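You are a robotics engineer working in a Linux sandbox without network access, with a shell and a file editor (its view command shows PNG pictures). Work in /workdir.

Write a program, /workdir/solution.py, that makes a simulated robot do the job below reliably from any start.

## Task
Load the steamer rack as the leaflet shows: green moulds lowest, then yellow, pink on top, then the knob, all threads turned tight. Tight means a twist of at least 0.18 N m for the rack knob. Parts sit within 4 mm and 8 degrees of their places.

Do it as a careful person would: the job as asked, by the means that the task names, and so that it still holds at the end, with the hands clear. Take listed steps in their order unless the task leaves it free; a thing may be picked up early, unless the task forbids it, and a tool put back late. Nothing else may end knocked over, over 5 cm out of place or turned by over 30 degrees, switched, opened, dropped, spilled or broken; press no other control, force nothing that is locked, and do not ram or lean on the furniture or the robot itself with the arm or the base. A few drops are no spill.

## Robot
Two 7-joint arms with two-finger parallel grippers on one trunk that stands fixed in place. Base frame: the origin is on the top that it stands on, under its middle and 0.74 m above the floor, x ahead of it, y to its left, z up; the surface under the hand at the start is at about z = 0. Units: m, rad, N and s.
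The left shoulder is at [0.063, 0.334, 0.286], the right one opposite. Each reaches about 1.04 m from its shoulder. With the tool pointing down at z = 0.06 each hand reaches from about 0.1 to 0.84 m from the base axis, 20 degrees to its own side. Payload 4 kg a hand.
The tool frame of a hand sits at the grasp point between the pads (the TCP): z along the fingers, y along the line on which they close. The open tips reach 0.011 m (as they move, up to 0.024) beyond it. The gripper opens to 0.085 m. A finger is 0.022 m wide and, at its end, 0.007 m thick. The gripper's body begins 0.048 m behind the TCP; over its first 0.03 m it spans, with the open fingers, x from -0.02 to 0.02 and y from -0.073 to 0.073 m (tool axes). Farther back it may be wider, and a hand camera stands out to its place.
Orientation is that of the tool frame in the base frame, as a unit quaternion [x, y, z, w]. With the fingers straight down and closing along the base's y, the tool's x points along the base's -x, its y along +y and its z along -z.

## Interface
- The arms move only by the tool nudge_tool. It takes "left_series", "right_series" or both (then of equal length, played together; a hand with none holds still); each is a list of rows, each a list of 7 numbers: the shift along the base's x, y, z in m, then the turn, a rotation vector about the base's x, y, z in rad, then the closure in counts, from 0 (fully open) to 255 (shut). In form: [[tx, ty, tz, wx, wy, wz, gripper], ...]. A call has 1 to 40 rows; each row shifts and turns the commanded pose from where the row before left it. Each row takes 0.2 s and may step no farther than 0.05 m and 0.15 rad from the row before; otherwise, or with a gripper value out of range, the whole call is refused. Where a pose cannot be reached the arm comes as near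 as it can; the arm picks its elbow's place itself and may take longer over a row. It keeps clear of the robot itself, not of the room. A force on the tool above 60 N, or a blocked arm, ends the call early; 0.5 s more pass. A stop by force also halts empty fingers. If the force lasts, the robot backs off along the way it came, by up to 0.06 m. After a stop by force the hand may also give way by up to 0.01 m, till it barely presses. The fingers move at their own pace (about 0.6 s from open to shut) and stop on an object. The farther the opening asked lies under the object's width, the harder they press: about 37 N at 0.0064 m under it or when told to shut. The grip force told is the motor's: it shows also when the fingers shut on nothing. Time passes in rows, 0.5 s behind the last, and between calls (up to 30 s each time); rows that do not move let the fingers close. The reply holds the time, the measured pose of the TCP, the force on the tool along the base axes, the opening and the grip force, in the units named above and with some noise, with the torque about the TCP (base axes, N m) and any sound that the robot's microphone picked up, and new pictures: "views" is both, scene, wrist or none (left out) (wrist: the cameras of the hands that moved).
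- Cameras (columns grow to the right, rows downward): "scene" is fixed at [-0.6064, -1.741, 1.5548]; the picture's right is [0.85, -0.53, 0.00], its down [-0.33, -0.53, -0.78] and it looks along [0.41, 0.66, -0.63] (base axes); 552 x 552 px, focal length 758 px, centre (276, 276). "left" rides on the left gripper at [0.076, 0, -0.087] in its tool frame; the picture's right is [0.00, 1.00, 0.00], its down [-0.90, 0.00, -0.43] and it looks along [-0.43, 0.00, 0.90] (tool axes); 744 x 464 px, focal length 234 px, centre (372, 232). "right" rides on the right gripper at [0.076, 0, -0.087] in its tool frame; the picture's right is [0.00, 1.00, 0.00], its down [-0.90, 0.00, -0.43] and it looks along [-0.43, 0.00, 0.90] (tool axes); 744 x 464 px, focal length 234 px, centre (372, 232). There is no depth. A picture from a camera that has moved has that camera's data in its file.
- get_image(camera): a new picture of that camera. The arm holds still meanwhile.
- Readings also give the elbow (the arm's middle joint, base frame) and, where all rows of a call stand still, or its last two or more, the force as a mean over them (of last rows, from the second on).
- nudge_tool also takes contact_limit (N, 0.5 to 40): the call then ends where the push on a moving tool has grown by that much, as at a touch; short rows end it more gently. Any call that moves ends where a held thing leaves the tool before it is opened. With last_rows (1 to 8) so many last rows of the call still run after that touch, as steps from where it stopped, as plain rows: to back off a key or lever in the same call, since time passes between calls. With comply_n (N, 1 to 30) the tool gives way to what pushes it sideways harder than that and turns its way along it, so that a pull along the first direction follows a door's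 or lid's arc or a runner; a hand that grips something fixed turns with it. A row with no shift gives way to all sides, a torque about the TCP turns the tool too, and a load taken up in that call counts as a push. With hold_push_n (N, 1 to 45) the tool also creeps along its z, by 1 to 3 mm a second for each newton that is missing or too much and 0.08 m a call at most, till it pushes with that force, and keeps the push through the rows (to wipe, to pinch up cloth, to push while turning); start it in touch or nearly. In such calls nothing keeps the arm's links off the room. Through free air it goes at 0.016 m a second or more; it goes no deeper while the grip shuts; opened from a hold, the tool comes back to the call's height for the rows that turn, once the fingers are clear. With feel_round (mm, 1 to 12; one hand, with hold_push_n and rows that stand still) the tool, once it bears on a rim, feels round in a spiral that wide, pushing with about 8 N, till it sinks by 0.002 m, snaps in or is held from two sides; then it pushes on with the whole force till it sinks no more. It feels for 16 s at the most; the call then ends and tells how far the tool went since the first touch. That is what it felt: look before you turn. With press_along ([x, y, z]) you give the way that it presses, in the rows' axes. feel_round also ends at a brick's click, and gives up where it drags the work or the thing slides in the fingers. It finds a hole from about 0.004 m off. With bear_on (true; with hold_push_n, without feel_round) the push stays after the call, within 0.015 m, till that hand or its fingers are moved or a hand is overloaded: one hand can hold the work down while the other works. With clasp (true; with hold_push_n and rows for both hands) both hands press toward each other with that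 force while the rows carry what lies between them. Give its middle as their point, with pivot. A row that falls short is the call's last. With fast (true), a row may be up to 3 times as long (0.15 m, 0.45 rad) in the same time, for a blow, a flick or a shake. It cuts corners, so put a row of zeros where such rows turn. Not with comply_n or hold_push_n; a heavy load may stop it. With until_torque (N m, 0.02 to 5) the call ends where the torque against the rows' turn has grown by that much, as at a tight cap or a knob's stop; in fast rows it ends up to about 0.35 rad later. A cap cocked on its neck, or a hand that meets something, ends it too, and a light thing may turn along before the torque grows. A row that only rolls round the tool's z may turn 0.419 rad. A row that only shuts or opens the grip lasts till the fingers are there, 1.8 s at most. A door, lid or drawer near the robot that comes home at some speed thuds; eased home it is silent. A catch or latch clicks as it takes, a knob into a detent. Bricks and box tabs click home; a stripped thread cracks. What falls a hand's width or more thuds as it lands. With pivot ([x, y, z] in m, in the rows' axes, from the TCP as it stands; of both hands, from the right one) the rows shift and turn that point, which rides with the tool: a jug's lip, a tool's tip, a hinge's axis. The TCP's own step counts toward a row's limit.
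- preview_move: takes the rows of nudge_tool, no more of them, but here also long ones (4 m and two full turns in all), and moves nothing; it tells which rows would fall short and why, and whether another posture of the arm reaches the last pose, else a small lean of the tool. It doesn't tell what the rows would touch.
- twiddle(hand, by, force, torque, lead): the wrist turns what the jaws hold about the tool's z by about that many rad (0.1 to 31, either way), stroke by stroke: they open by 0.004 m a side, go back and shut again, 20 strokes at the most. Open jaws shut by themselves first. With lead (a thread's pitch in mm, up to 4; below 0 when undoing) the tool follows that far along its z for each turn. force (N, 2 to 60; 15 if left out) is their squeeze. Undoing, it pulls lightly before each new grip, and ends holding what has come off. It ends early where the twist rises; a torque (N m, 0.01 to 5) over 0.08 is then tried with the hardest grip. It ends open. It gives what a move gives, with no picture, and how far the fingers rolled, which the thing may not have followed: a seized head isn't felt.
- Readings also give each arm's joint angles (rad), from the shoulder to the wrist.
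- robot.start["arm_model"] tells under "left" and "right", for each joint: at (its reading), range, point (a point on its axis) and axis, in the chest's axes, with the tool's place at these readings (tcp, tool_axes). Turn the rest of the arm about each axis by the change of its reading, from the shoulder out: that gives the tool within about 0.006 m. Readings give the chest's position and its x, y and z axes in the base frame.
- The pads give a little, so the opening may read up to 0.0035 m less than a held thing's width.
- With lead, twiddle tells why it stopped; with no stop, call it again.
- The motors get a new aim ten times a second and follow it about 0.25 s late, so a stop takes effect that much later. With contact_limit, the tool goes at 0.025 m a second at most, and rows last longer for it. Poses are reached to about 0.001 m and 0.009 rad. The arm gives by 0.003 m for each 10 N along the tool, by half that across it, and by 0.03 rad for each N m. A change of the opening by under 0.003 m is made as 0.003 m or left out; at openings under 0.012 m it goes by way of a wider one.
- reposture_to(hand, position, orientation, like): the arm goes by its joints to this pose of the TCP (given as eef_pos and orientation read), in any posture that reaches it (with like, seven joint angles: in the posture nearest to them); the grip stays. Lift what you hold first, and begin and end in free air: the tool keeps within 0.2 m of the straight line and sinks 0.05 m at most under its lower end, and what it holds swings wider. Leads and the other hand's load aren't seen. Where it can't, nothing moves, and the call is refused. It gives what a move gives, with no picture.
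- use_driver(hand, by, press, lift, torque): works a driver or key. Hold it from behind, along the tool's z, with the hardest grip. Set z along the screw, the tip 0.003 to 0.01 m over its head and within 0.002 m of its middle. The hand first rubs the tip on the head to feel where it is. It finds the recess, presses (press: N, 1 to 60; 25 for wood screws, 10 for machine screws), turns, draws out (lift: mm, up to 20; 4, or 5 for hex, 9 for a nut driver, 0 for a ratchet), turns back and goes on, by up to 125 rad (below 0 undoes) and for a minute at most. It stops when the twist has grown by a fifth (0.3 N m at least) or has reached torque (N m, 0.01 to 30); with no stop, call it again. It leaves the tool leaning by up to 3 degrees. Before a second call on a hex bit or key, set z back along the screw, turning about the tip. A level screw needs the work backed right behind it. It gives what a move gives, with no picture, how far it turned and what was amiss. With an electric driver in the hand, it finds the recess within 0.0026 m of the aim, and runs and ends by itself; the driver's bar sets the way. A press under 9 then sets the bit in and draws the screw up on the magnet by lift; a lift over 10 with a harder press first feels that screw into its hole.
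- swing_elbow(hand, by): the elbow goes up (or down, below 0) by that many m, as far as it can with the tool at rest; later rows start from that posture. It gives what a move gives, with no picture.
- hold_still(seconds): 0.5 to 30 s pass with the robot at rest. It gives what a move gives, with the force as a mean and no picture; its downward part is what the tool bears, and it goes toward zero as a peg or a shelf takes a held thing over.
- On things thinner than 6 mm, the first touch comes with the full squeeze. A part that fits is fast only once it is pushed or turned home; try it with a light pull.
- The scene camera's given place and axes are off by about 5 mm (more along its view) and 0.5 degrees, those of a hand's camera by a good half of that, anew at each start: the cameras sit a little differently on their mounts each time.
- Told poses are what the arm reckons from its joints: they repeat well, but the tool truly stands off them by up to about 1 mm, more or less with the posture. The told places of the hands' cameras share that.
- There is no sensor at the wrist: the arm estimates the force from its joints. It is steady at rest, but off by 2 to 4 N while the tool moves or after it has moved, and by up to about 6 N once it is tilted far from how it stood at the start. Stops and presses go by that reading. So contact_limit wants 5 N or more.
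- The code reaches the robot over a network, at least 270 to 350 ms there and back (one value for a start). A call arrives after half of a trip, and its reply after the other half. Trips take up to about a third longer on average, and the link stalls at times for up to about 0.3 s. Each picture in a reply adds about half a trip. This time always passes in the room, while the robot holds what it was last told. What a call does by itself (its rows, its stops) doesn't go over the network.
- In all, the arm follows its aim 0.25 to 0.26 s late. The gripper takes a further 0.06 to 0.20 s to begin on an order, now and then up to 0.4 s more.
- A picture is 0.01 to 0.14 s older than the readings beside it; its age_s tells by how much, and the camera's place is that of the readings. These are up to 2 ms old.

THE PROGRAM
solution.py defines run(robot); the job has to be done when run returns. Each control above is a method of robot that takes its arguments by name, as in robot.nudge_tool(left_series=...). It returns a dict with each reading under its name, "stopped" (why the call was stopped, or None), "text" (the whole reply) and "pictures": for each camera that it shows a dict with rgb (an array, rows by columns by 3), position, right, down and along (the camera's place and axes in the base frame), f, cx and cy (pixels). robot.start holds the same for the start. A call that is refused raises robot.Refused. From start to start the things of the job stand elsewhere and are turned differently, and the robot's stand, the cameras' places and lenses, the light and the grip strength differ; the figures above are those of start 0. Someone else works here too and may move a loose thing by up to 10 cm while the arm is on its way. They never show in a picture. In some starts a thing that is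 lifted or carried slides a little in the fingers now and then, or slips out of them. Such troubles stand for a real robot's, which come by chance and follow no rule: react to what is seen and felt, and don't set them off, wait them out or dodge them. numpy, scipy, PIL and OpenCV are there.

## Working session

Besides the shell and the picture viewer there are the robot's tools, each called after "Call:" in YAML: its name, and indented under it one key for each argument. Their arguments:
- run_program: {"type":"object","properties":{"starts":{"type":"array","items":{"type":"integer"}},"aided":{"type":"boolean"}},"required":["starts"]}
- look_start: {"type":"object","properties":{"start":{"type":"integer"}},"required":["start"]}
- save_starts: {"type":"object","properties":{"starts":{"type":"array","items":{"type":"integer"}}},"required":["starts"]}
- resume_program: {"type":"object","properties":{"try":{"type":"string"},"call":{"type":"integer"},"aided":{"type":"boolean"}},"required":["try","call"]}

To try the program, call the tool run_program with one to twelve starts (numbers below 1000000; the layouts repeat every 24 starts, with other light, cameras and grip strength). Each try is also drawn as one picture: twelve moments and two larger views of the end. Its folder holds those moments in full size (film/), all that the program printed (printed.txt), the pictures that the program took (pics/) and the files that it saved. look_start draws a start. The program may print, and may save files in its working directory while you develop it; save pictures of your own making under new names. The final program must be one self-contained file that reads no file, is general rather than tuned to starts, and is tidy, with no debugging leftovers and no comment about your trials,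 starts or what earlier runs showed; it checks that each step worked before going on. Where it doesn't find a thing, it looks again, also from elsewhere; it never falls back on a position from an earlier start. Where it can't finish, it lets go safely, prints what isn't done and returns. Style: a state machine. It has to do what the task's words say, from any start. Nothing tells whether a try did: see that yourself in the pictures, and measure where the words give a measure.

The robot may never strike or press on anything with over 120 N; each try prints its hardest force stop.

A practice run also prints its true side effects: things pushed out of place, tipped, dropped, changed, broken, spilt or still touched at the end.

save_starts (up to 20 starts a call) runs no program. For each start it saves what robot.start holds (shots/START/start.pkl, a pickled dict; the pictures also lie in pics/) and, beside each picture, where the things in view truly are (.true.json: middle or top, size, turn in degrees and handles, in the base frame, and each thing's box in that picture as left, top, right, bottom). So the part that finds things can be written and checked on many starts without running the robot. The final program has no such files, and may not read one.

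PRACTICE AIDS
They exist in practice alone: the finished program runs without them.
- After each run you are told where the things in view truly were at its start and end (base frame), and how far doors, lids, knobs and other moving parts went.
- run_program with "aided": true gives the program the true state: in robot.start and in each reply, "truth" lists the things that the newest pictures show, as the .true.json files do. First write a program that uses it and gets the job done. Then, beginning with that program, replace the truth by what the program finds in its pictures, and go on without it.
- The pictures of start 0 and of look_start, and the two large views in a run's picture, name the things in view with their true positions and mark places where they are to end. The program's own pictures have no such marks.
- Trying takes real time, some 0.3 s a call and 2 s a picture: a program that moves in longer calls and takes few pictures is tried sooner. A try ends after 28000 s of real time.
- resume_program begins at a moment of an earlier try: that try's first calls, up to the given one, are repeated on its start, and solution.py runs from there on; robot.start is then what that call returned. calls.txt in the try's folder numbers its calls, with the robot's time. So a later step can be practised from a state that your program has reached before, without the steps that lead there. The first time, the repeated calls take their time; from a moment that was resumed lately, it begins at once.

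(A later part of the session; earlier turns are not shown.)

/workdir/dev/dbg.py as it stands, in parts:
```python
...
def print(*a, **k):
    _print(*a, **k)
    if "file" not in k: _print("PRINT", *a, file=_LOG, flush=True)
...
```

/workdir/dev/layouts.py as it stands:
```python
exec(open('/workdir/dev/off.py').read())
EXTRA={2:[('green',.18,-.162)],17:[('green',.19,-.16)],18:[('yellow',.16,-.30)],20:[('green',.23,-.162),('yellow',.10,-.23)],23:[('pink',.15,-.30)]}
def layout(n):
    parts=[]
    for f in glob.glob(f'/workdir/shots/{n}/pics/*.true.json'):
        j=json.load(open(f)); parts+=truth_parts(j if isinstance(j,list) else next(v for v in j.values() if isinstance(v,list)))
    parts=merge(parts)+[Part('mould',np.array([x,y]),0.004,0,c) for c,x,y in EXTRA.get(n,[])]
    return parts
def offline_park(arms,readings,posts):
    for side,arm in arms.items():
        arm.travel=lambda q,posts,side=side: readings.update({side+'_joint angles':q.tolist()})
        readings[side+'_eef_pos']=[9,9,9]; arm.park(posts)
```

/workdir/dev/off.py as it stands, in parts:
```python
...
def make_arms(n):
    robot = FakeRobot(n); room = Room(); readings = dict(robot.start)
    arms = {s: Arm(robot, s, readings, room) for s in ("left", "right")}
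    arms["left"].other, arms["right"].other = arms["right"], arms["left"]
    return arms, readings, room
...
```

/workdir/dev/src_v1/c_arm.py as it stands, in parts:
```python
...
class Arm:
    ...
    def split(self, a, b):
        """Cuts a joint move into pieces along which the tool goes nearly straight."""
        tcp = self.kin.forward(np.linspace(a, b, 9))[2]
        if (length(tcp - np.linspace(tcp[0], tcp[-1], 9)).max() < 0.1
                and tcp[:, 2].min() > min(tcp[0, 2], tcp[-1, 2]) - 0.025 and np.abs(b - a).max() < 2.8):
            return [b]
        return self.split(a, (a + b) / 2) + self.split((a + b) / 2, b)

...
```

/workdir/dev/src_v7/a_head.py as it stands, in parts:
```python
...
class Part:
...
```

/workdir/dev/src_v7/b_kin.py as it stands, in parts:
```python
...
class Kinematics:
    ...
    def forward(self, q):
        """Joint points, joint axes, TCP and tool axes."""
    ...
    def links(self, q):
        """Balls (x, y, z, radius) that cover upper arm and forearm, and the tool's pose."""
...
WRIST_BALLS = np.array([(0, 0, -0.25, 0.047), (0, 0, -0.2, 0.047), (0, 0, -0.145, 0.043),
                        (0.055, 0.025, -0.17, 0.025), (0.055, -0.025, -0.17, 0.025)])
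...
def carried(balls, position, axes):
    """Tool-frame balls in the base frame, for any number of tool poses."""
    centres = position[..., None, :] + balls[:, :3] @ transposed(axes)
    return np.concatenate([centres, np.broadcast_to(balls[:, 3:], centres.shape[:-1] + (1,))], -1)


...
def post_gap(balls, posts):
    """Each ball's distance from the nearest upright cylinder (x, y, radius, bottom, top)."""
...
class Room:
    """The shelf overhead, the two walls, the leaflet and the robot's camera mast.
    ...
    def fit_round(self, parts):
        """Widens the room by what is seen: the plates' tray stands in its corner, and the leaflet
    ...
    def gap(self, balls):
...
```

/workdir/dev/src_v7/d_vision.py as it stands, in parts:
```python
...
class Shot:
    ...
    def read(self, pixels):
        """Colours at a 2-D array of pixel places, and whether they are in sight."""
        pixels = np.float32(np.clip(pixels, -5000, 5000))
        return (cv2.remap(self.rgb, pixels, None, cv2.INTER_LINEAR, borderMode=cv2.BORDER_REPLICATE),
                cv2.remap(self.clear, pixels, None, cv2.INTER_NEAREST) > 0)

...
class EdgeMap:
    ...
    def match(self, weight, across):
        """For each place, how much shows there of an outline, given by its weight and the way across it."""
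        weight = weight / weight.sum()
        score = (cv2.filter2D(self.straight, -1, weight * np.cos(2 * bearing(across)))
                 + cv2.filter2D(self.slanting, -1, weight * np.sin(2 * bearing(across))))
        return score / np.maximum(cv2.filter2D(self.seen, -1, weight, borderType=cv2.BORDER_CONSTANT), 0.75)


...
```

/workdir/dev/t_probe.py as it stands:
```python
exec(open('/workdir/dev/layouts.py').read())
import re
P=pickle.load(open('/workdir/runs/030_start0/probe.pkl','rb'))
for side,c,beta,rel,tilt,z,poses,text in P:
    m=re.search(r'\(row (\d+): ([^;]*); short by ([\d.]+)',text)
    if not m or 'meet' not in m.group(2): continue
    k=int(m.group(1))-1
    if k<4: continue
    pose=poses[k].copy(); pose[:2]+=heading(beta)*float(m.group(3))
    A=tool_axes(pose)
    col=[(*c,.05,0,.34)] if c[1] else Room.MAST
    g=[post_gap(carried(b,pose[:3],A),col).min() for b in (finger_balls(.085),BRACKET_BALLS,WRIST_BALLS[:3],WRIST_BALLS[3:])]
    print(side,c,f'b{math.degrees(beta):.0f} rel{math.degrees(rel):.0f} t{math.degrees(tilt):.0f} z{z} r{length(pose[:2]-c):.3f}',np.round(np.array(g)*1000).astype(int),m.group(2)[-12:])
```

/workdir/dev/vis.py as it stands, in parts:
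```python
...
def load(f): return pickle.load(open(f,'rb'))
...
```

View /workdir/pics/z.png

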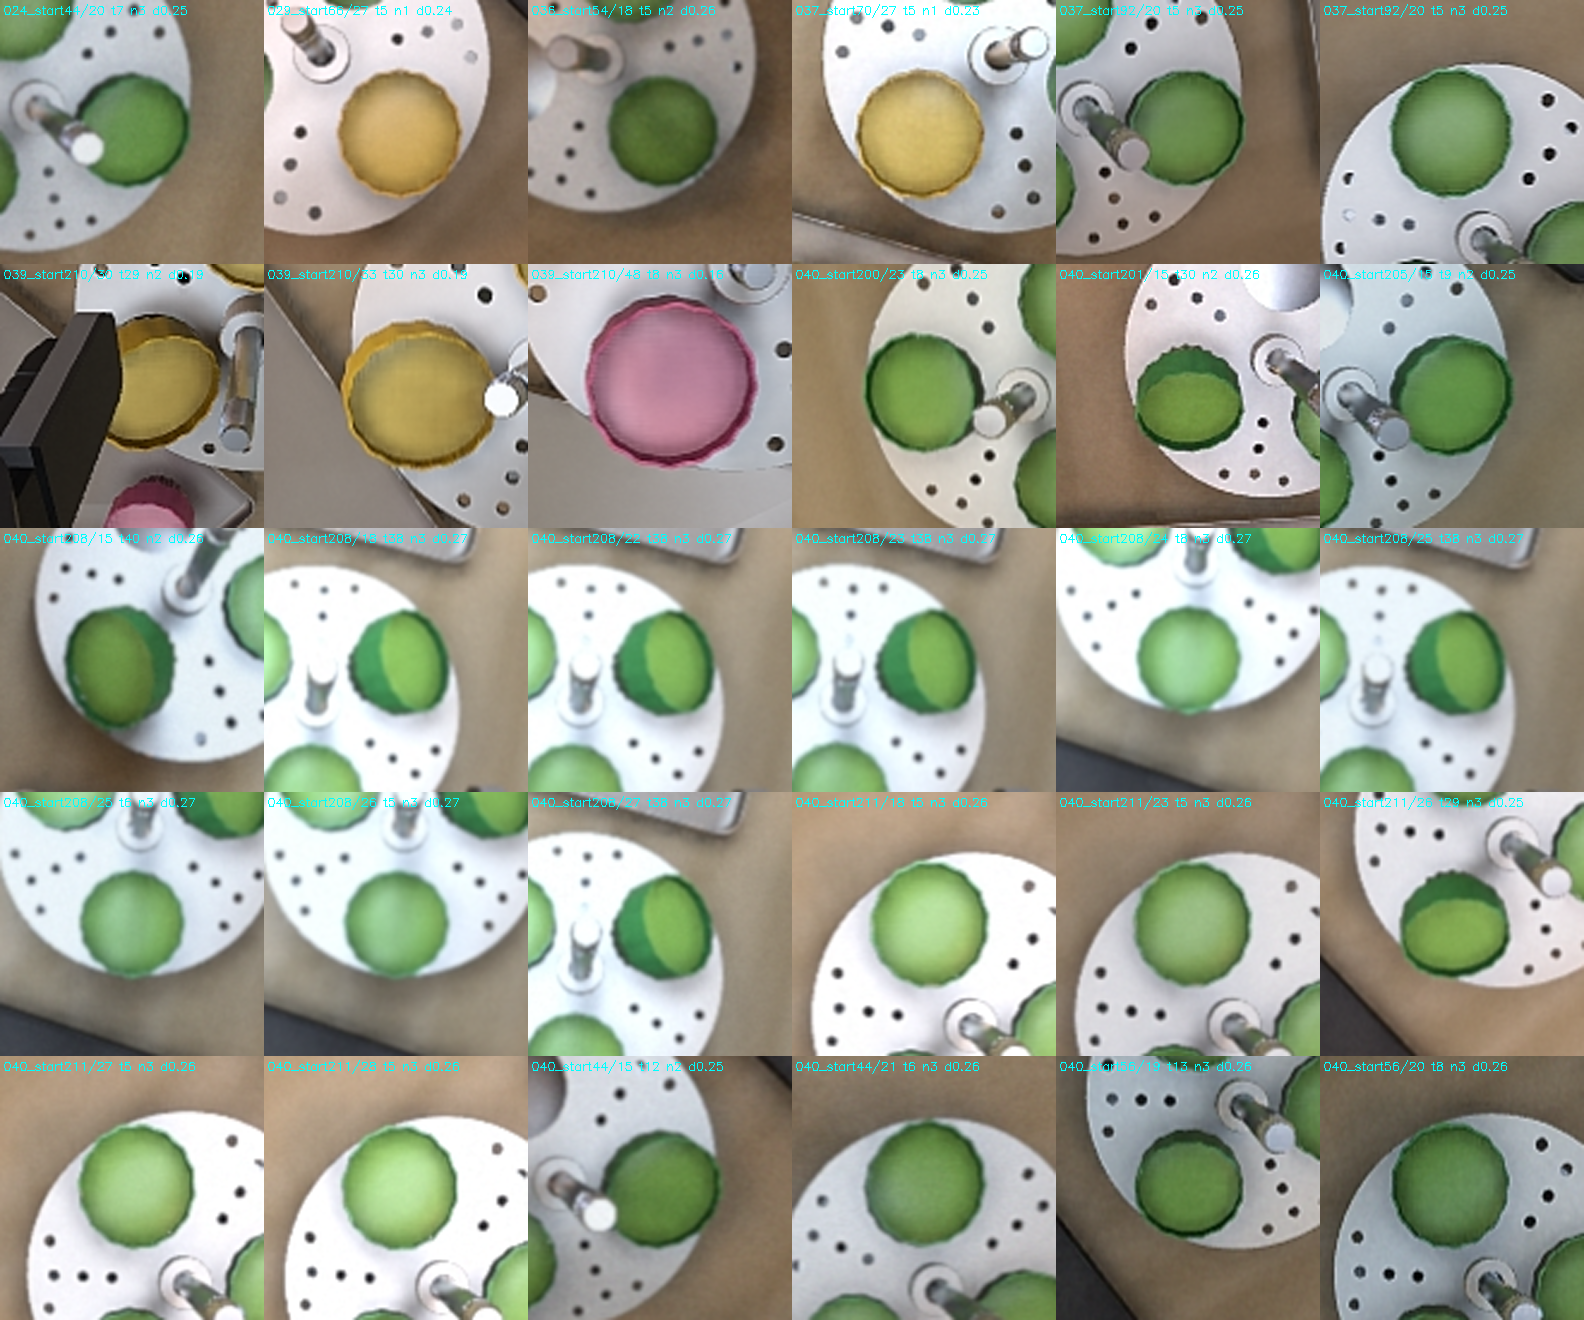

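```bash
cd /workdir; export OMP_NUM_THREADS=1; cat dev/e16.py; cat dev/t_exp.py; python dev/t_exp.py 040 | tail -60
```

```text
import json as _js
_R = open("exp.txt", "w")
def rec(**k): print(_js.dumps(k, default=lambda a: np.round(a, 4).tolist()), file=_R, flush=True)
def truth(job, save=False):
    arm = job.transfer.arm
    if save:
        arm.shot(); T = _pk.load(open(f"s{_N[0]:03d}.pkl", "rb"))["truth"]
    else: T = job.robot.get_image(camera=arm.side)["truth"]
    near = [t for t in T if "centre" in t and length(np.array(t["centre"][:2]) - job.foot.xy) < .085]
    plate = next(((*t["centre"], t["yaw"], t["tilt"]) for t in near if t["name"].endswith("plate")), None)
    return dict(plate=plate, moulds=[(*t["centre"], t["yaw"], t["tilt"]) for t in near if t["name"].endswith("mould")], n=_N[0] if save else 0)
rng = np.random.default_rng()
def mine(T, xy): return np.array(min(T["moulds"], key=lambda m: length(np.array(m[:2]) - xy)))
def F(arm): return arm.readings[arm.side + "_contact_force"]
def cycles(job, count, number):
    move = job.transfer; arm, goal = move.arm, move.goal
    az, tilt = arm.pose[3:]; arm.set_opening(.068); T = truth(job); off = job.foot.xy - T["plate"][:2]
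    a0 = bearing(goal.xy - job.foot.xy); xy = goal.xy
    for k in range(count):
        m = mine(T, xy); xy = m[:2] + off; spin = wrap(bearing(xy - job.foot.xy) - a0)
        if m[4] > 9 or abs(spin) > .6: break
        deep = rng.uniform(-.002, .001); base = m[2] - .017
        p = grip_pose(replace(goal, xy=xy, base=base + deep), az + spin * .7, tilt)
        arm.move(p); arm.grip(.052, .004)
        err = rng.normal(0, .001, 2); arm.move(raised(p, .01), step=.006); arm.move(raised(p, .035) + np.r_[err, 0, 0, 0])
        A = truth(job)
        if A["plate"]:
            hole = min(holes(Part("plate", np.array(A["plate"][:2]) + off, 0, math.radians(A["plate"][3] + 90))), key=lambda h: length(h - xy))
            if length(hole - xy) > .002: p[:2] += hole - xy; xy = hole; arm.move(raised(p, .035) + np.r_[err, 0, 0, 0])
        dz = rng.uniform(-.003, .003); variant = int(rng.integers(3))
        stop = arm.glide(p + np.r_[err, goal.base - base + dz, 0, 0], contact_limit=8); f1 = F(arm)
        B = truth(job)
        if variant == 1: arm.set_opening(.053)
        if variant == 2: arm.move(raised(arm.pose, max(.001 - dz, 0)))
        arm.set_opening(.068); f2 = F(arm)
        C = truth(job)
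        rec(kind="cycle", number=number, tilt=tilt, relaz=wrap(az - a0), deep=deep, err=err, dz=dz, variant=variant, stop=bool(stop), dF=np.array(f1) - f2, before=T, lifted=A, seated=B, released=C, xy=xy - off, grip=arm.grip_force)
        T = C
    goal.xy = mine(T, xy)[:2] + off
    return az + spin * .7, tilt, off

def cocks(job, az, tilt, off, count):
    move = job.transfer; arm, goal = move.arm, move.goal; xy = goal.xy; T = truth(job); a0 = bearing(xy - job.foot.xy)
    for k in range(count):
        m = mine(T, xy); xy = m[:2] + off; spin = wrap(bearing(xy - job.foot.xy) - a0); a = az + .7 * spin
        if m[4] > 9 or abs(spin) > .7: break
        p = grip_pose(replace(goal, xy=xy, base=goal.base + .002), a, tilt); arm.move(raised(p, arm.pose[2] - p[2])); arm.move(p); arm.grip(.052, .004)
        th = math.radians(rng.choice([6, 9, 12, 16, 20, 26, 32])); lean = th if tilt < .45 else -th
        up = .026 * math.sin(th) + rng.uniform(-.002, .002)
        pivot = np.r_[xy, goal.base + .017]; R = turn(2, a) @ turn(1, lean) @ turn(2, -a)
        q = np.r_[pivot + R @ (p[:3] - pivot) + (0, 0, up), a, tilt + lean]
        arm.move(raised(p, .03)); arm.move(raised(q, .03)); stop = arm.glide(q, contact_limit=6); arm.set_opening(.068)
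        arm.move(raised(arm.pose, .04)); arm.move(way_out(goal, p)); C = truth(job, True); m = mine(C, xy); fixed = []
        T = C
        for _ in range(2):
            if mine(T, xy)[4] < 3: break
            xy2 = min(holes(Part("plate", np.array(T["plate"][:2]) + off, 0, math.radians(T["plate"][3] + 90))), key=lambda h: length(h - xy))
            arm.set_opening(.044); reach = finger_reach(.044)
            t = np.r_[xy2 + (reach * math.sin(tilt) - .011 * math.cos(tilt)) * heading(a), goal.top + reach * math.cos(tilt) + .011 * math.sin(tilt), a, tilt]
            arm.move(raised(t, .04)); s2 = arm.glide(raised(t, -.003), contact_limit=6); z = arm.position[2] - t[2]; f = F(arm)
            arm.move(raised(arm.pose, .006), step=.002); arm.move(way_out(goal, p)); arm.set_opening(.068)
            T = truth(job, True); fixed.append(dict(T=T, stop=bool(s2), z=z, F=f))
        rec(kind="cock", th=math.degrees(lean), up=up, stop=bool(stop), after=C, fixed=fixed, xy=xy - off, tilt=tilt)

_seat = Job.seat
def seat(job):
    nxt = _seat(job); n = len(job.rack)
    if n in (2, 3):
        try:
            r = cycles(job, 18, n)
            if n == 3:
                job.rack.append(job.transfer.goal); cocks(job, *r, 10)
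        except Exception as e:
            L(_tb.format_exc()); print("exp", repr(e))
        if n == 3: return None
    return nxt
Job.seat = seat
import glob,json,sys,numpy as np
np.set_printoptions(precision=1,suppress=True,linewidth=220)
wrap=lambda a,p=360:(a+p/2)%p-p/2
R=[]
for f in sorted(glob.glob(f'/workdir/runs/{sys.argv[1]}_*/exp.txt')):
    for l in open(f): r=json.loads(l); r['run']=f.split('/')[-2][9:]; R.append(r)
C=[r for r in R if r['kind']=='cycle']; print(len(C))
def dy(a,b): return wrap(b['plate'][3]-a['plate'][3],120) if a['plate'] and b['plate'] else 0
def mt(T,xy): return [m[4] for m in sorted(T['moulds'],key=lambda m:np.hypot(m[0]-xy[0],m[1]-xy[1]))]
for r in C:
    d=[dy(r['before'],r['lifted']),dy(r['lifted'],r['seated']),dy(r['seated'],r['released'])]; r['d']=d
    t=[mt(r[k],r['xy']) for k in('before','lifted','seated','released')]
    if max(map(abs,d[1:]))>=4 or max(t[3]+[0])>max(t[1][1:]+[0])+2:
        print(r['run'],'n',r['number'],'v',r['variant'],'dz %.1f deep %.1f'%(r['dz']*1e3,r['deep']*1e3),'err',np.array(r['err'])*1e3,'stop',r['stop'],'dF',np.array(r['dF']),'dyaw',d,'pt',[r[k]['plate'] and r[k]['plate'][4] for k in('before','lifted','seated','released')],t,'tilt %.0f'%np.degrees(r['tilt']))
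for v in range(3):
  for a,b in((-3,-1.5),(-1.5,0),(0,1.5),(1.5,3)):
    S=[r for r in C if r['variant']==v and a<=r['dz']*1e3<b]; print(v,a,b,len(S),'lift',sum(abs(r['d'][0])>=4 for r in S),'seat',sum(abs(r['d'][1])>=4 for r in S),'rel',sum(abs(r['d'][2])>=4 for r in S))
for r in R:
    if r['kind']=='cock':
        z=lambda T:min(T['moulds'],key=lambda m:np.hypot(m[0]-r['xy'][0],m[1]-r['xy'][1]))[2]
        print(r['run'],'th %.0f up %.1f'%(r['th'],r['up']*1e3),r['stop'],'n',r['after']['n'],mt(r['after'],r['xy']),z(r['after']),[(mt(x['T'],r['xy']),x['stop'],round(x['z']*1e3,1),x['F'][2]) for x in r['fixed']])
255
200 n 2 v 1 dz 2.8 deep 0.7 err [-0.7  0.8] stop False dF [-0.1 -0.1 -0.6] dyaw [0.0, 0.0, -8.0] pt [0, 2, 2, 0] [[0, 0], [0, 2], [0, 2], [0, 0]] tilt 10
200 n 2 v 0 dz -2.6 deep 0.9 err [-0.4  1.1] stop True dF [ 0.9 -1.9  1.3] dyaw [-1.0, 1.0, -1.0] pt [0, 0, 1, 0] [[0, 0, 0], [0, 0, 0], [2, 3, 1], [0, 10, 0]] tilt 10
201 n 2 v 2 dz -0.1 deep -1.1 err [-0.6  1. ] stop False dF [0.4 0.2 0.8] dyaw [-6.0, -4.0, 0.0] pt [0, 3, 2, 0] [[0, 0], [2, 3], [2, 2], [0, 0]] tilt 10
201 n 2 v 1 dz -0.7 deep -1.5 err [0.1 3.2] stop True dF [0.2 0.  0.1] dyaw [-7.0, -1.0, -6.0] pt [0, 2, 4, 0] [[0, 0], [2, 2], [5, 4], [30, 0]] tilt 10
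205 n 2 v 1 dz 2.0 deep -1.7 err [0.9 0.8] stop False dF [-0.1 -0.2 -0.1] dyaw [5.0, 5.0, 0.0] pt [0, 0, 0, 0] [[0, 9], [2, 9], [2, 9], [0, 9]] tilt 10
208 n 2 v 1 dz 2.1 deep -1.6 err [0.1 1.3] stop False dF [-0.2 -0.4 -0.2] dyaw [-1.0, 0.0, 3.0] pt [0, 3, 1, 0] [[0, 0], [0, 3], [0, 1], [40, 4]] tilt 50
210 n 2 v 1 dz -3.0 deep 0.6 err [-2.   0.9] stop False dF [-0.9 -1.8  3.1] dyaw [1.0, -4.0, 0.0] pt [0, 0, 5, 0] [[0, 0], [1, 0], [4, 5], [0, 0]] tilt 10
210 n 2 v 0 dz -2.2 deep -1.8 err [-1.1  0.5] stop False dF [0.4 0.4 2. ] dyaw [2.0, 3.0, 14.0] pt [0, 0, 4, 0] [[0, 0], [1, 0], [2, 4], [0, 0]] tilt 10
211 n 3 v 1 dz -2.7 deep -1.3 err [0.4 0. ] stop False dF [ 0.7 -0.8  1.4] dyaw [-2.0, -3.0, 0.0] pt [0, 0, 4, 0] [[0, 0, 0], [1, 0, 0], [4, 4, 8], [0, 0, 6]] tilt 10
44 n 2 v 2 dz 1.9 deep 0.8 err [-1.  1.] stop False dF [ 0.   0.  -0.5] dyaw [0.0, 0.0, 10.0] pt [0, 2, 1, 0] [[0, 0], [0, 2], [0, 1], [8, 0]] tilt 10
44 n 2 v 0 dz -1.4 deep 0.3 err [ 0.9 -0.9] stop False dF [-0.5  0.2  2.2] dyaw [0.0, 1.0, 7.0] pt [0, 0, 1, 0] [[0, 0], [0, 0], [1, 1], [0, 12]] tilt 10
44 n 2 v 2 dz -2.3 deep -1.1 err [-0.1 -0.8] stop True dF [ 1.9 -2.2  4.5] dyaw [0.0, 0.0, 11.0] pt [0, 2, 0, 0] [[0, 12], [0, 13], [0, 12], [0, 12]] tilt 10
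44 n 2 v 1 dz -2.1 deep -0.7 err [-0.3  1.5] stop True dF [-0.1  0.1  0.3] dyaw [-2.0, -4.0, 0.0] pt [0, 0, 1, 0] [[0, 12, 0], [0, 12, 0], [2, 1, 11], [0, 0, 12]] tilt 10
54 n 2 v 0 dz -3.0 deep 1.0 err [-1.7  1.3] stop True dF [-1.  -0.5  1.4] dyaw [-2.0, 5.0, 0.0] pt [0, 0, 1, 0] [[0, 0], [1, 5], [1, 5], [0, 4]] tilt 40
54 n 2 v 2 dz -1.7 deep -0.3 err [ 0.9 -0.2] stop True dF [-0.2 -1.4  1.7] dyaw [-2.0, -1.0, 3.0] pt [0, 0, 1, 0] [[0, 0, 0], [0, 0, 0], [1, 1, 2], [0, 5, 0]] tilt 10
92 n 3 v 1 dz -1.5 deep 0.1 err [-0.3  0.7] stop False dF [ 0.7 -0.3  8.6] dyaw [0.0, -1.0, 0.0] pt [0, 0, 2, 0] [[0, 0, 0], [0, 0, 0], [2, 2, 3], [0, 4, 0]] tilt 10
0 -3 -1.5 24 lift 1 seat 1 rel 1
0 -1.5 0 19 lift 1 seat 0 rel 1
0 0 1.5 18 lift 4 seat 0 rel 0
0 1.5 3 22 lift 4 seat 0 rel 0
1 -3 -1.5 13 lift 0 seat 2 rel 0
1 -1.5 0 18 lift 2 seat 0 rel 1
1 0 1.5 21 lift 4 seat 0 rel 0
1 1.5 3 27 lift 7 seat 1 rel 1
2 -3 -1.5 18 lift 0 seat 0 rel 1
2 -1.5 0 22 lift 1 seat 1 rel 0
2 0 1.5 21 lift 1 seat 0 rel 0
2 1.5 3 32 lift 2 seat 0 rel 1
208 th -20 up 10.8 False n 18 [0, 4, 38] 0.036 []
208 th -9 up 5.0 False n 19 [0, 38, 4] 0.036 []
208 th -9 up 5.6 False n 20 [0, 38, 4] 0.036 []
208 th -20 up 9.8 False n 21 [0, 38, 4] 0.036 []
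208 th -9 up 4.0 False n 22 [0, 38, 4] 0.036 []
208 th -6 up 2.0 False n 23 [0, 38, 4] 0.036 []
208 th -26 up 11.5 False n 24 [8, 38, 4] 0.039 [([6, 38, 4], False, -0.7, 5.0), ([5, 38, 4], False, -1.0, 2.2)]
208 th -6 up 1.0 False n 27 [0, 4, 38] 0.036 []
208 th -12 up 4.5 False n 28 [0, 4, 38] 0.036 []
208 th -6 up 1.7 False n 29 [0, 38, 4] 0.036 []
211 th 20 up 8.8 False n 18 [0, 0, 5] 0.036 []
211 th 12 up 4.3 False n 19 [0, 0, 5] 0.036 []
211 th 6 up 3.0 False n 20 [0, 0, 5] 0.036 []
211 th 20 up 7.1 False n 21 [0, 0, 5] 0.036 []
211 th 26 up 10.9 False n 22 [4, 0, 5] 0.037 [([0, 0, 5], False, -1.1, 3.8)]
211 th 9 up 3.1 False n 24 [0, 0, 5] 0.036 []
211 th 26 up 10.9 False n 25 [0, 0, 5] 0.036 []
211 th 32 up 15.6 False n 26 [29, 0, 5] 0.045 [([0, 5, 0], False, -0.6, 1.4)]
211 th 20 up 9.6 False n 28 [0, 0, 5] 0.036 []
211 th 6 up 2.7 False n 29 [0, 5, 0] 0.036 []
56 th 20 up 10.5 False n 18 [0, 0, 0] 0.036 []
56 th 20 up 7.5 False n 19 [13, 0, 0] 0.04 [([9, 0, 8], False, -0.8, 5.3), ([8, 0, 8], False, -0.7, 5.0)]
56 th 32 up 13.7 False n 22 [30, 0, 9] 0.045 [([29, 0, 9], True, 5.9, 1.0), ([30, 0, 8], True, 1.6, 2.4)]
82 th 16 up 8.3 False n 18 [0, 8, 8] 0.036 []
82 th 16 up 6.6 False n 19 [0, 8, 8] 0.036 []
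82 th 6 up 0.9 False n 20 [0, 8, 8] 0.036 []
82 th 6 up 4.7 False n 21 [0, 8, 8] 0.036 []
82 th 16 up 6.2 False n 22 [0, 8, 8] 0.036 []
82 th 26 up 9.6 False n 23 [0, 8, 8] 0.036 []
```

```bash
cd /workdir; ls dev | tr '\n' ' '; grep -l "start.pkl\|arm_model" dev/e*.py; for s in 82 56 44 200 208 211 205; do echo $s; tail -2 runs/040_start$s/calls.txt | cut -c1-200; grep -n "shot s0\(15\|18\|19\|2[0-9]\)" runs/040_start$s/log.txt | tr '\n' ' '; echo; done; grep -n "shot s0\(33\|48\)" runs/039_start210/log.txt; grep -n "shot s020" runs/024_start44/log.txt runs/037_start92/log.txt; ls runs | tail -30 | tr '\n' ' '
```

```text
ba1.py base.py bent.txt dbg.py e1.py e10.py e11.py e12.py e13.py e14.py e15.py e16.py e2.py e3.py e4.py e5.py e6.py e7.py e8.py e9.py fail.py kin0.py layouts.py mont.py off.py par.sh show.py sim.py src_v1 src_v2 src_v3 src_v4 src_v5 src_v6 src_v7 t_30.py t_6.py t_70.py t_78.py t_ba.py t_cock.py t_cockset.py t_cockv.py t_col.py t_det.py t_disc.py t_exp.py t_fall.py t_fall2.py t_fall3.py t_held.py t_heldknob.py t_hue.py t_jolt.py t_knob.py t_knob2.py t_knob3.py t_knob4.py t_knob5.py t_mask.py t_plan.py t_probe.py t_prof.py t_rim.py t_rod.py t_rod2.py t_spacer.py t_state.py t_survey.py t_tilts.py t_tip.py t_tip2.py t_tip3.py t_x.py t_yaw.py vis.py why.py dev/e4.py
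82
439 644.8 s nudge_tool
440 648.8 s nudge_tool
273:  #198 shot s015 right 393:  #298 shot s018 right 404:  #308 shot s019 right 415:  #318 shot s020 right 426:  #328 shot s021 right 437:  #338 shot s022 right 448:  #348 shot s023 right 
56
496 704.9 s nudge_tool
497 705.2 s get_image
267:  #192 shot s015 right 433:  #338 shot s018 right 444:  #348 shot s019 right 452:  #355 shot s020 right 460:  #362 shot s021 right 471:  #372 shot s022 right 479:  #379 shot s023 right 487:  #386 shot s024 right 
44
463 764.6 s nudge_tool
464 766.5 s nudge_tool
258:  #183 shot s015 right 286:  #195 shot s018 right 296:  #199 shot s019 right 311:  #207 shot s020 right 419:  #307 shot s021 right 425:  #309 shot s022 right 438:  #318 shot s023 right 448:  #320 shot s024 right 453:  #324 shot s025 left 456:  #326 shot s026 left 460:  #329 shot s027 left 465:  #333 shot s028 left 471:  #338 shot s029 right 
200
434 761.6 s nudge_tool
435 763.7 s nudge_tool
144:  #68 shot s015 right 269:  #174 shot s018 right 275:  #176 shot s019 right 285:  #178 shot s020 right 294:  #181 shot s021 right 309:  #189 shot s022 right 421:  #293 shot s023 right 427:  #295 shot s024 right 433:  #297 shot s025 right 443:  #299 shot s026 right 446:  #301 shot s027 right 454:  #306 shot s028 left 465:  #309 shot s029 right 
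208
389 624.1 s nudge_tool
390 624.4 s get_image
158:  #83 shot s015 right 321:  #226 shot s018 right 332:  #236 shot s019 right 343:  #246 shot s020 right 354:  #256 shot s021 right 365:  #266 shot s022 right 376:  #276 shot s023 right 387:  #286 shot s024 right 395:  #293 shot s025 right 403:  #300 shot s026 right 414:  #310 shot s027 right 425:  #320 shot s028 right 436:  #330 shot s029 right 
211
547 773.5 s nudge_tool
548 773.8 s get_image
263:  #188 shot s015 right 428:  #333 shot s018 right 439:  #343 shot s019 right 450:  #353 shot s020 right 461:  #363 shot s021 right 472:  #373 shot s022 right 480:  #380 shot s023 right 491:  #390 shot s024 right 502:  #400 shot s025 right 513:  #410 shot s026 right 521:  #417 shot s027 right 532:  #427 shot s028 right 543:  #437 shot s029 right 
205
166 369.2 s swing_elbow
167 373.9 s nudge_tool
184:  #109 shot s015 right 206:  #115 shot s018 right 209:  #117 shot s019 right 213:  #120 shot s020 right 218:  #124 shot s021 left 222:  #127 shot s022 right 226:  #130 shot s023 left 229:  #132 shot s024 left 233:  #135 shot s025 left 237:  #138 shot s026 left 241:  #141 shot s027 right 244:  #143 shot s028 right 248:  #146 shot s029 right 
395:  #171 shot s033 right
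609:  #258 shot s048 right
runs/024_start44/log.txt:211:  #98 shot s020 right
runs/037_start92/log.txt:211:  #98 shot s020 right
037_start84 037_start86 037_start89 037_start92 037_start95 038_start70 039_start200 039_start201 039_start202 039_start203 039_start204 039_start205 039_start206 039_start207 039_start208 039_start209 039_start210 039_start211 040_start200 040_start201 040_start205 040_start208 040_start210 040_start211 040_start44 040_start54 040_start56 040_start82 040_start89 040_start92 
```

```bash
cd /workdir; export OMP_NUM_THREADS=1; cat > /tmp/m.py <<'E'
exec(open('/workdir/dev/off.py').read())
arms,readings,room=make_arms(54); a=arms['right']
for q in ([0.75,0.75,-1.45,1.63,0.79,1.54,-2.78],[0.62,0.69,-1.4,1.67,0.73,1.47,-2.72]):
    l,tcp,tool=a.kin.links(np.array(q)); b=np.vstack([l,carried(WRIST_BALLS,tcp,tool)])
    print(tcp); print(np.c_[b,post_gap(b,room.MAST),room.gap(b)])
E
python /tmp/m.py; grep -n "#32[5-9]\|#33[0-3]" runs/040_start54/log.txt | cut -c1-420; tail -5 runs/040_start54/printed.txt; grep -il "mast" dev/*.py dev/*.txt; grep -h "something outside\|on something" runs/*/log.txt | cut -c1-330 | head -20
```

```text
[0.096 0.075 0.255]
[[ 0.148 -0.259  0.411  0.05   0.06   0.06 ]
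 [ 0.19  -0.221  0.473  0.05   0.06   0.06 ]
 [ 0.232 -0.183  0.536  0.055  0.06   0.06 ]
 [ 0.274 -0.146  0.598  0.065  0.06   0.025]
 [ 0.223 -0.087  0.589  0.052  0.06   0.052]
 [ 0.171 -0.028  0.581  0.048  0.06   0.06 ]
 [ 0.12   0.031  0.572  0.048  0.06   0.06 ]
 [ 0.068  0.09   0.563  0.055  0.06   0.06 ]
 [ 0.074  0.087  0.504  0.047  0.06   0.06 ]
 [ 0.078  0.085  0.454  0.047  0.06   0.06 ]
 [ 0.083  0.082  0.399  0.043  0.06   0.06 ]
 [ 0.117  0.035  0.43   0.025  0.06   0.06 ]
 [ 0.141  0.079  0.43   0.025  0.06   0.06 ]]
[0.137 0.059 0.252]
[[ 0.15  -0.275  0.417  0.05   0.06   0.06 ]
 [ 0.193 -0.245  0.483  0.05   0.06   0.06 ]
 [ 0.237 -0.216  0.549  0.055  0.06   0.06 ]
 [ 0.28  -0.186  0.614  0.065  0.06   0.009]
 [ 0.239 -0.121  0.601  0.052  0.06   0.037]
 [ 0.197 -0.055  0.588  0.048  0.06   0.06 ]
 [ 0.155  0.01   0.574  0.048  0.06   0.06 ]
 [ 0.114  0.075  0.561  0.055  0.06   0.06 ]
 [ 0.118  0.072  0.501  0.047  0.06   0.06 ]
 [ 0.122  0.07   0.452  0.047  0.06   0.06 ]
 [ 0.126  0.067  0.397  0.043  0.06   0.06 ]
 [ 0.155  0.017  0.427  0.025  0.06   0.06 ]
 [ 0.183  0.058  0.427  0.025  0.06   0.06 ]]
474:  #325 t707.9 r other {'by': -0.054526102493548056} pos [0.1353 0.0104 0.2554] F [0.5, 1.4, 1.5] M [-0.35, 0.18, -0.02] open 0.068 grip 0.0 q [ 0.46  0.96 -1.94  1.91  0.97  1.66 -1.73] stop None 
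475:  #326 t711.7 r 15 {} pos [0.0967 0.0735 0.255 ] F [1.7, 0.5, 0.5] M [-0.12, 0.04, 0.02] open 0.068 grip 0.1 q [ 0.75  0.75 -1.45  1.63  0.79  1.54 -2.78] stop None 
476:  #327 shot s027 right
484:  #328 t713.3 r 1 {} pos [0.0969 0.0734 0.2549] F [1.7, 0.5, 0.5] M [-0.13, 0.03, 0.02] open 0.068 grip 0.1 q [ 0.75  0.75 -1.45  1.63  0.79  1.54 -2.78] stop None 
486:  #329 shot s028 right
488:  #330 t716.9 r 33 {} pos [0.1387 0.0584 0.2519] F [1.3, 0.7, 0.5] M [-0.11, 0.1, -0.08] open 0.068 grip 0.0 q [ 0.62  0.69 -1.4   1.67  0.73  1.47 -2.72] stop stopped in row 7 (right hand): the arm was blocked (forearm on something outside); the commanded pose is now the measured one ['the right forearm leant on something, up to 50 N', 'hardest press of base, trunk or arm so far: 46 N', 'stops so far: 1', 'stopp
490:  #331 t721.5 l 17 {} pos [0.2675 0.1996 0.2651] F [0.2, -1.0, 1.7] M [0.26, 0.21, 0.14] open 0.0392 grip 0.1 q [ 1.23 -0.07  0.7   2.06 -0.01  1.22  2.61] stop None ['hardest press of base, trunk or arm so far: 46 N', 'stops so far: 1']
491:  #332 shot s029 left
496:  #333 t730.0 l 31 {} pos [0.2804 0.4996 0.2161] F [1.5, -1.7, -0.9] M [0.31, 0.15, -0.02] open 0.0392 grip 0.0 q [ 0.54  0.07  1.28  2.16 -0.08  0.97  1.31] stop None ['hardest press of base, trunk or arm so far: 46 N', 'stops so far: 1']
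parking: the right hand did not arrive: stopped in row 7 (right hand): the arm was blocked (forearm on something outside); the commanded pose is now the measured one
approach: the green mould is not where it was
parking: the left elbow did not swing: it fell short
not found: green mould
Not done: green mould, green mould, spacer, plate, yellow mould, yellow mould, yellow mould, spacer, plate, pink mould, pink mould, pink mould, knob
dev/t_probe.py
  #460 t1182.7 l other {'by': 11.88, 'lead': 1.5} pos [ 0.2392 -0.0148  0.2023] F [1.0, 0.2, -9.6] M [-0.21, 0.23, -0.16] open 0.0376 grip 37.2 q [ 0.52  0.42 -0.79  1.83  0.35  1.03  3.08] stop the arm was blocked (upper arm on something outside); the commanded pose is now the measured one ['the left upper arm leant on somethin
  #461 t1184.6 l 1 {} pos [ 0.2382 -0.0158  0.2028] F [-1.3, -0.8, -3.0] M [-0.02, -0.08, -0.31] open 0.0531 grip 0.1 q [ 0.51  0.42 -0.8   1.84  0.36  1.03  3.07] stop None ['the left upper arm leant on something, up to 45 N', 'hardest press of base, trunk or arm so far: 45 N', 'stops so far: 1']
  #462 t1185.7 l 1 {} pos [ 0.2382 -0.0156  0.2026] F [-1.3, -0.8, -3.0] M [-0.01, -0.08, -0.3] open 0.0531 grip 0.0 q [ 0.51  0.42 -0.8   1.84  0.36  1.03  3.07] stop None ['the left upper arm leant on something, up to 5 N', 'hardest press of base, trunk or arm so far: 45 N', 'stops so far: 1']
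  #463 t1186.7 l 1 {} pos [ 0.2382 -0.0156  0.2026] F [-1.4, -0.8, -3.0] M [-0.01, -0.09, -0.31] open 0.0531 grip 0.0 q [ 0.51  0.42 -0.8   1.84  0.36  1.03  3.07] stop None ['the left upper arm leant on something, up to 5 N', 'hardest press of base, trunk or arm so far: 45 N', 'stops so far: 1']
  #464 t1187.8 l 1 {} pos [ 0.2382 -0.0156  0.2026] F [-1.4, -0.8, -3.0] M [-0.01, -0.08, -0.31] open 0.0531 grip 0.0 q [ 0.51  0.42 -0.8   1.84  0.36  1.03  3.07] stop None ['the left upper arm leant on something, up to 5 N', 'hardest press of base, trunk or arm so far: 45 N', 'stops so far: 1']
  #465 t1188.8 l 1 {} pos [ 0.2382 -0.0156  0.2026] F [-1.4, -0.8, -3.0] M [-0.01, -0.09, -0.31] open 0.0531 grip 0.0 q [ 0.51  0.42 -0.8   1.84  0.36  1.03  3.07] stop None ['the left upper arm leant on something, up to 5 N', 'hardest press of base, trunk or arm so far: 45 N', 'stops so far: 1']
  #466 t1189.8 l 1 {} pos [ 0.2382 -0.0156  0.2026] F [-1.4, -0.8, -2.9] M [-0.02, -0.09, -0.31] open 0.0531 grip 0.0 q [ 0.51  0.42 -0.8   1.84  0.36  1.03  3.07] stop None ['the left upper arm leant on something, up to 5 N', 'hardest press of base, trunk or arm so far: 45 N', 'stops so far: 1']
  #467 t1190.9 l 1 {} pos [ 0.2382 -0.0156  0.2026] F [-1.4, -0.8, -2.9] M [-0.01, -0.08, -0.32] open 0.0531 grip 0.0 q [ 0.51  0.42 -0.8   1.84  0.36  1.03  3.07] stop None ['the left upper arm leant on something, up to 5 N', 'hardest press of base, trunk or arm so far: 45 N', 'stops so far: 1']
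  #468 t1192.0 l 1 {} pos [ 0.2382 -0.0156  0.2026] F [-1.4, -0.8, -3.0] M [-0.01, -0.09, -0.32] open 0.0531 grip 0.1 q [ 0.51  0.42 -0.8   1.84  0.36  1.03  3.07] stop None ['the left upper arm leant on something, up to 5 N', 'hardest press of base, trunk or arm so far: 45 N', 'stops so far: 1']
  #469 t1193.1 l 1 {} pos [ 0.2382 -0.0156  0.2026] F [-1.3, -0.8, -3.0] M [-0.01, -0.1, -0.32] open 0.0531 grip 0.1 q [ 0.51  0.42 -0.8   1.84  0.36  1.03  3.07] stop None ['the left upper arm leant on something, up to 5 N', 'hardest press of base, trunk or arm so far: 45 N', 'stops so far: 1']
  #470 t1194.1 l 1 {} pos [ 0.2382 -0.0156  0.2026] F [-1.3, -0.8, -3.0] M [-0.02, -0.09, -0.32] open 0.0531 grip 0.1 q [ 0.51  0.42 -0.8   1.84  0.36  1.03  3.07] stop None ['the left upper arm leant on something, up to 5 N', 'hardest press of base, trunk or arm so far: 45 N', 'stops so far: 1']
  #291 t971.6 r 22 {} pos [ 0.1302 -0.6081  0.2161] F [-0.3, 1.7, -0.9] M [-0.34, 0.32, 0.07] open 0.0689 grip 0.1 q [-0.12  0.66  1.87  2.14 -0.65  1.3   2.66] stop None ['the right upper arm leant on something, up to 21 N']
  #292 t977.9 l 1 {} pos [0.3395 0.2899 0.2163] F [1.8, -0.7, -1.2] M [0.05, 0.13, 0.23] open 0.0376 grip 0.1 q [ 0.    0.06 -0.15  2.12  0.01  0.96 -1.48] stop None ['the right upper arm leant on something, up to 23 N']
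  #293 t983.4 l 22 {} pos [0.1821 0.2624 0.2531] F [-0.1, 0.1, -1.3] M [-0.05, -0.04, 0.34] open 0.0376 grip 0.1 q [-0.37 -0.27 -0.76  2.22 -0.07  1.3  -2.5 ] stop None ['the right upper arm leant on something, up to 21 N']
  #294 t986.1 l other {'by': -0.06510165792934763} pos [0.1818 0.2622 0.2532] F [-0.1, 0.3, -0.8] M [0.01, 0.05, 0.31] open 0.0376 grip 0.1 q [-1.05 -0.64 -0.93  2.22 -0.3   1.43 -1.87] stop None ['the right upper arm leant on something, up to 26 N']
  #295 t993.0 l 29 {} pos [0.3713 0.5259 0.0923] F [1.5, -0.1, -1.0] M [-0.06, 0.04, 0.76] open 0.0376 grip 0.0 q [-2.57 -1.   -2.    1.97 -0.32  0.77 -1.48] stop None ['the right upper arm leant on something, up to 21 N']
  #297 t995.6 l 2 {} pos [0.3733 0.5251 0.0669] F [1.2, 0.2, -0.4] M [-0.14, 0.17, 0.58] open 0.0376 grip 0.0 q [-2.58 -1.05 -2.04  1.97 -0.37  0.73 -1.48] stop None ['the right upper arm leant on something, up to 19 N']
  #298 t997.5 l 2 {'contact_limit': 8} pos [0.3728 0.5248 0.0413] F [1.7, -0.3, 0.8] M [-0.14, 0.19, 0.66] open 0.0376 grip 0.0 q [-2.61 -1.09 -2.09  1.97 -0.4   0.68 -1.5 ] stop None ['the right upper arm leant on something, up to 18 N']
  #299 t998.9 l 1 {} pos [0.3731 0.5249 0.0416] F [1.4, -0.7, 0.6] M [0.02, 0.26, 0.38] open 0.022 grip 20.7 q [-2.61 -1.09 -2.09  1.97 -0.4   0.69 -1.5 ] stop None ['the right upper arm leant on something, up to 18 N']
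  #300 t1000.4 l 3 {} pos [0.3734 0.5247 0.0513] F [0.7, -1.3, -1.9] M [0.2, 0.18, 0.2] open 0.022 grip 20.4 q [-2.6  -1.08 -2.07  1.97 -0.39  0.71 -1.5 ] stop None ['the right upper arm leant on something, up to 18 N']
```

View /workdir/start0/pics/000_scene.png

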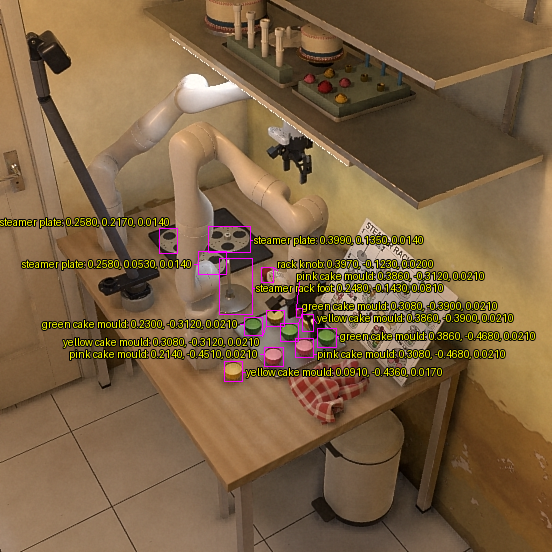

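```bash
cd /workdir; export OMP_NUM_THREADS=1; cat > dev/t_shelf.py <<'E'
exec(open('/workdir/dev/off.py').read())
import re
arms,readings,room=make_arms(0); R=[]
for f in sorted(glob.glob('/workdir/runs/*/log.txt')):
    prev=False
    for l in open(f):
        m=re.match(r"  #(\d+) t\S+ ([lr]) .* q \[([^\]]*)\] stop (.*)",l)
        if not m: continue
        side={'l':'left','r':'right'}[m[2]]; q=np.array(m[3].split(),float); hit=f'the {side} upper arm leant' in l or f'the {side} forearm leant' in l or 'something outside' in l
        R.append((f.split('/')[-2],int(m[1]),side,q,hit,'outside' in l))
out=[]
for side in arms:
    S=[r for r in R if r[2]==side]; q=np.array([r[3] for r in S]); j,ax,_,_=arms[side].kin.forward(q)
    for r,e,a,w,s in zip(S,j[:,3],ax[:,3],j[:,5],j[:,1]): out.append((r[0],r[1],side,r[4],r[5],e,a,(w-e)[2]/.4))
for o in out:
    if o[4]: print(o)
print(len(out))
for lo,hi in((-1,-.8),(-.8,-.6),(-.6,-.4),(-.4,-.2),(-.2,.2),(.2,.4),(.4,.6),(.6,.8),(.8,1)):
    S=sorted([o for o in out if not o[3] and o[5][0]>.27 and lo<o[6][2]<=hi],key=lambda o:-o[5][2])
    print(lo,hi,len(S),[(o[0],o[1],o[2][0],o[5][[0,2]].round(3).tolist(),round(o[6][2],2)) for o in S[:4]])
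E
python dev/t_shelf.py; grep -n "shelf\|Shelf" dev/t_probe.py dev/e*.py | head
```

```text
('019_start2', 460, 'left', True, True, array([0.209, 0.253, 0.672]), array([ 0.913,  0.289, -0.29 ]), np.float64(-0.3972129647853137))
('040_start54', 330, 'right', True, True, array([ 0.28 , -0.186,  0.614]), array([-0.717, -0.303,  0.627]), np.float64(-0.13474815451016114))
25177
-1 -0.8 605 [('034_start7', 520, 'l', [0.392, 0.542], np.float64(-0.8)), ('039_start204', 418, 'l', [0.393, 0.542], np.float64(-0.8)), ('039_start204', 419, 'l', [0.393, 0.542], np.float64(-0.8)), ('039_start204', 437, 'l', [0.392, 0.542], np.float64(-0.8))]
-0.8 -0.6 869 [('024_start30', 12, 'l', [0.31, 0.612], np.float64(-0.64)), ('024_start25', 228, 'l', [0.306, 0.611], np.float64(-0.62)), ('024_start38', 105, 'l', [0.305, 0.611], np.float64(-0.6)), ('038_start70', 324, 'l', [0.328, 0.609], np.float64(-0.63))]
-0.6 -0.4 669 [('037_start70', 212, 'r', [0.274, 0.646], np.float64(-0.49)), ('019_start12', 197, 'l', [0.273, 0.643], np.float64(-0.47)), ('019_start7', 213, 'l', [0.278, 0.643], np.float64(-0.41)), ('029_start57', 131, 'r', [0.278, 0.642], np.float64(-0.41))]
-0.4 -0.2 167 [('029_start57', 134, 'r', [0.276, 0.647], np.float64(-0.33)), ('037_start79', 77, 'r', [0.277, 0.643], np.float64(-0.22)), ('037_start70', 157, 'r', [0.276, 0.643], np.float64(-0.23)), ('023_start7', 8, 'l', [0.27, 0.642], np.float64(-0.31))]
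-0.2 0.2 480 [('039_start202', 57, 'r', [0.271, 0.65], np.float64(-0.14)), ('039_start202', 59, 'r', [0.271, 0.65], np.float64(-0.15)), ('039_start200', 300, 'l', [0.273, 0.648], np.float64(-0.17)), ('029_start64', 65, 'r', [0.275, 0.648], np.float64(-0.18))]
0.2 0.4 258 [('024_start42', 261, 'r', [0.276, 0.647], np.float64(0.39)), ('024_start42', 262, 'r', [0.276, 0.647], np.float64(0.39)), ('038_start70', 246, 'r', [0.272, 0.647], np.float64(0.34)), ('039_start204', 271, 'r', [0.277, 0.647], np.float64(0.33))]
0.4 0.6 539 [('019_start12', 171, 'r', [0.278, 0.645], np.float64(0.42)), ('019_start12', 172, 'r', [0.278, 0.645], np.float64(0.42)), ('019_start12', 248, 'r', [0.271, 0.643], np.float64(0.43)), ('019_start12', 250, 'r', [0.271, 0.643], np.float64(0.43))]
0.6 0.8 2296 [('034_start20', 131, 'r', [0.314, 0.614], np.float64(0.62)), ('034_start20', 133, 'r', [0.314, 0.614], np.float64(0.62)), ('040_start44', 350, 'r', [0.315, 0.614], np.float64(0.62)), ('019_start12', 166, 'r', [0.291, 0.614], np.float64(0.62))]
0.8 1 3337 [('037_start89', 13, 'r', [0.393, 0.542], np.float64(0.8)), ('024_start47', 4, 'r', [0.393, 0.542], np.float64(0.8)), ('036_start78', 7, 'r', [0.393, 0.542], np.float64(0.8)), ('037_start74', 9, 'r', [0.393, 0.542], np.float64(0.8))]
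dev/e11.py:4:    room.shelf_front, room.back_wall, room.side_wall, room.leaflet_front = 0.355, 0.72, 0.59, 0.48
dev/e7.py:7:    room = job.room; room.side_wall = 0.59; room.shelf_front = 0.3
dev/e8.py:5:    room = job.room; room.side_wall = 0.59; room.shelf_front = 0.3
dev/e9.py:4:    room = job.room; room.side_wall = 0.59; room.shelf_front = 0.305; room.leaflet_front=0.48
```

```bash
cd /workdir; export OMP_NUM_THREADS=1; cat >> dev/t_shelf.py <<'E'
fr={}
for n in range(24):
    T=json.load(open(glob.glob(f'/workdir/shots/{n}/pics/*scene.true.json')[0])); T=T['things'] if isinstance(T,dict) and 'things' in T else T
    P=[Part(t['name'].split()[-1],np.array(t['centre'][:2])) for t in T if 'centre' in t and t['name'].split()[-1] in KINDS]
    r=Room(); r.shelf_front=0; r.fit_round(P); fr[n]=round(r.shelf_front,3)
print(fr)
S=sorted([o for o in out if o[5][0]>fr[int(o[0].split('start')[1])%24]-.01],key=lambda o:-o[5][2])
seen=set()
for o in S:
    if o[0] in seen: continue
    seen.add(o[0]); print(o[0],o[1],o[2],o[3],o[5],o[6],round(o[7],2),fr[int(o[0].split('start')[1])%24])
    if len(seen)>25: break
E
python dev/t_shelf.py | tail -27; ls runs/040_start54 runs/040_start54/film | head -30 | tr '\n' ' '
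```

```text
{0: np.float64(0.305), 1: np.float64(0.255), 2: np.float64(0.255), 3: np.float64(0.355), 4: np.float64(0.305), 5: np.float64(0.355), 6: np.float64(0.255), 7: np.float64(0.355), 8: np.float64(0.355), 9: np.float64(0.355), 10: np.float64(0.355), 11: np.float64(0.305), 12: np.float64(0.367), 13: np.float64(0.355), 14: np.float64(0.355), 15: np.float64(0.318), 16: np.float64(0.363), 17: np.float64(0.262), 18: np.float64(0.364), 19: np.float64(0.355), 20: np.float64(0.305), 21: np.float64(0.305), 22: np.float64(0.355), 23: np.float64(0.355)}
036_start30 291 right True [ 0.319 -0.375  0.614] [ 0.714 -0.383 -0.586] -0.22 0.255
040_start54 330 right True [ 0.28  -0.186  0.614] [-0.717 -0.303  0.627] -0.13 0.255
034_start20 131 right False [ 0.314 -0.398  0.614] [-0.694  0.359  0.624] -0.1 0.305
040_start44 350 right False [ 0.315 -0.395  0.614] [-0.698  0.352  0.624] -0.1 0.305
024_start30 12 left False [0.31  0.423 0.612] [ 0.7    0.307 -0.644] 0.04 0.255
024_start26 215 right False [ 0.318 -0.396  0.612] [-0.691  0.351  0.631] -0.1 0.255
024_start25 228 left False [0.306 0.228 0.611] [ 0.786 -0.045 -0.617] -0.36 0.255
037_start74 157 left True [0.294 0.196 0.609] [-0.788  0.11   0.606] -0.21 0.255
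019_start2 440 left False [0.248 0.131 0.605] [ 0.873  0.037 -0.487] -0.22 0.255
039_start207 171 right False [ 0.319 -0.42   0.605] [-0.294  0.833  0.468] -0.25 0.318
037_start89 70 left False [0.302 0.198 0.604] [-0.781  0.079  0.619] -0.19 0.262
031_start0 12 right False [ 0.311 -0.445  0.604] [-0.656  0.357  0.665] -0.11 0.305
036_start54 180 right False [ 0.303 -0.198  0.603] [-0.785 -0.029  0.619] -0.43 0.255
024_start41 45 left False [0.305 0.196 0.601] [-0.792  0.062  0.608] -0.19 0.262
039_start209 204 right False [ 0.334 -0.383  0.601] [ 0.662 -0.429 -0.615] -0.19 0.262
037_start76 189 right False [ 0.312 -0.45   0.601] [-0.713  0.214  0.667] -0.22 0.305
033_start20 74 right False [ 0.319 -0.434  0.601] [-0.689  0.266  0.674] -0.07 0.305
019_start0 12 right False [ 0.314 -0.447  0.601] [-0.654  0.345  0.673] -0.1 0.305
040_start89 2 left False [0.328 0.408 0.601] [ 0.717  0.176 -0.674] -0.14 0.262
024_start28 262 right False [ 0.325 -0.421  0.6  ] [-0.449  0.658  0.604] -0.29 0.305
037_start92 148 right False [ 0.333 -0.266  0.6  ] [-0.73   0.408  0.549] -0.32 0.305
035_start1 87 left False [0.25  0.122 0.599] [0.693 0.717 0.073] -0.63 0.255
035_start4 124 left False [0.307 0.196 0.599] [ 0.747  0.578 -0.329] -0.22 0.305
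037_start72 319 right False [ 0.337 -0.383  0.598] [ 0.656 -0.428 -0.622] -0.18 0.305
036_start78 60 left False [0.309 0.198 0.598] [-0.775  0.047  0.63 ] -0.18 0.255
029_start54 149 left False [0.259 0.129 0.597] [0.421 0.857 0.296] -0.63 0.255
runs/040_start54: calls.txt exp.txt film film.png log.txt pics printed.txt s001.pkl s002.pkl s003.pkl s004.pkl s005.pkl s006.pkl s007.pkl s008.pkl s009.pkl s010.pkl s011.pkl s012.pkl s013.pkl s014.pkl s015.pkl s016.pkl s017.pkl s018.pkl s019.pkl s020.pkl s021.pkl s022.pkl 
```

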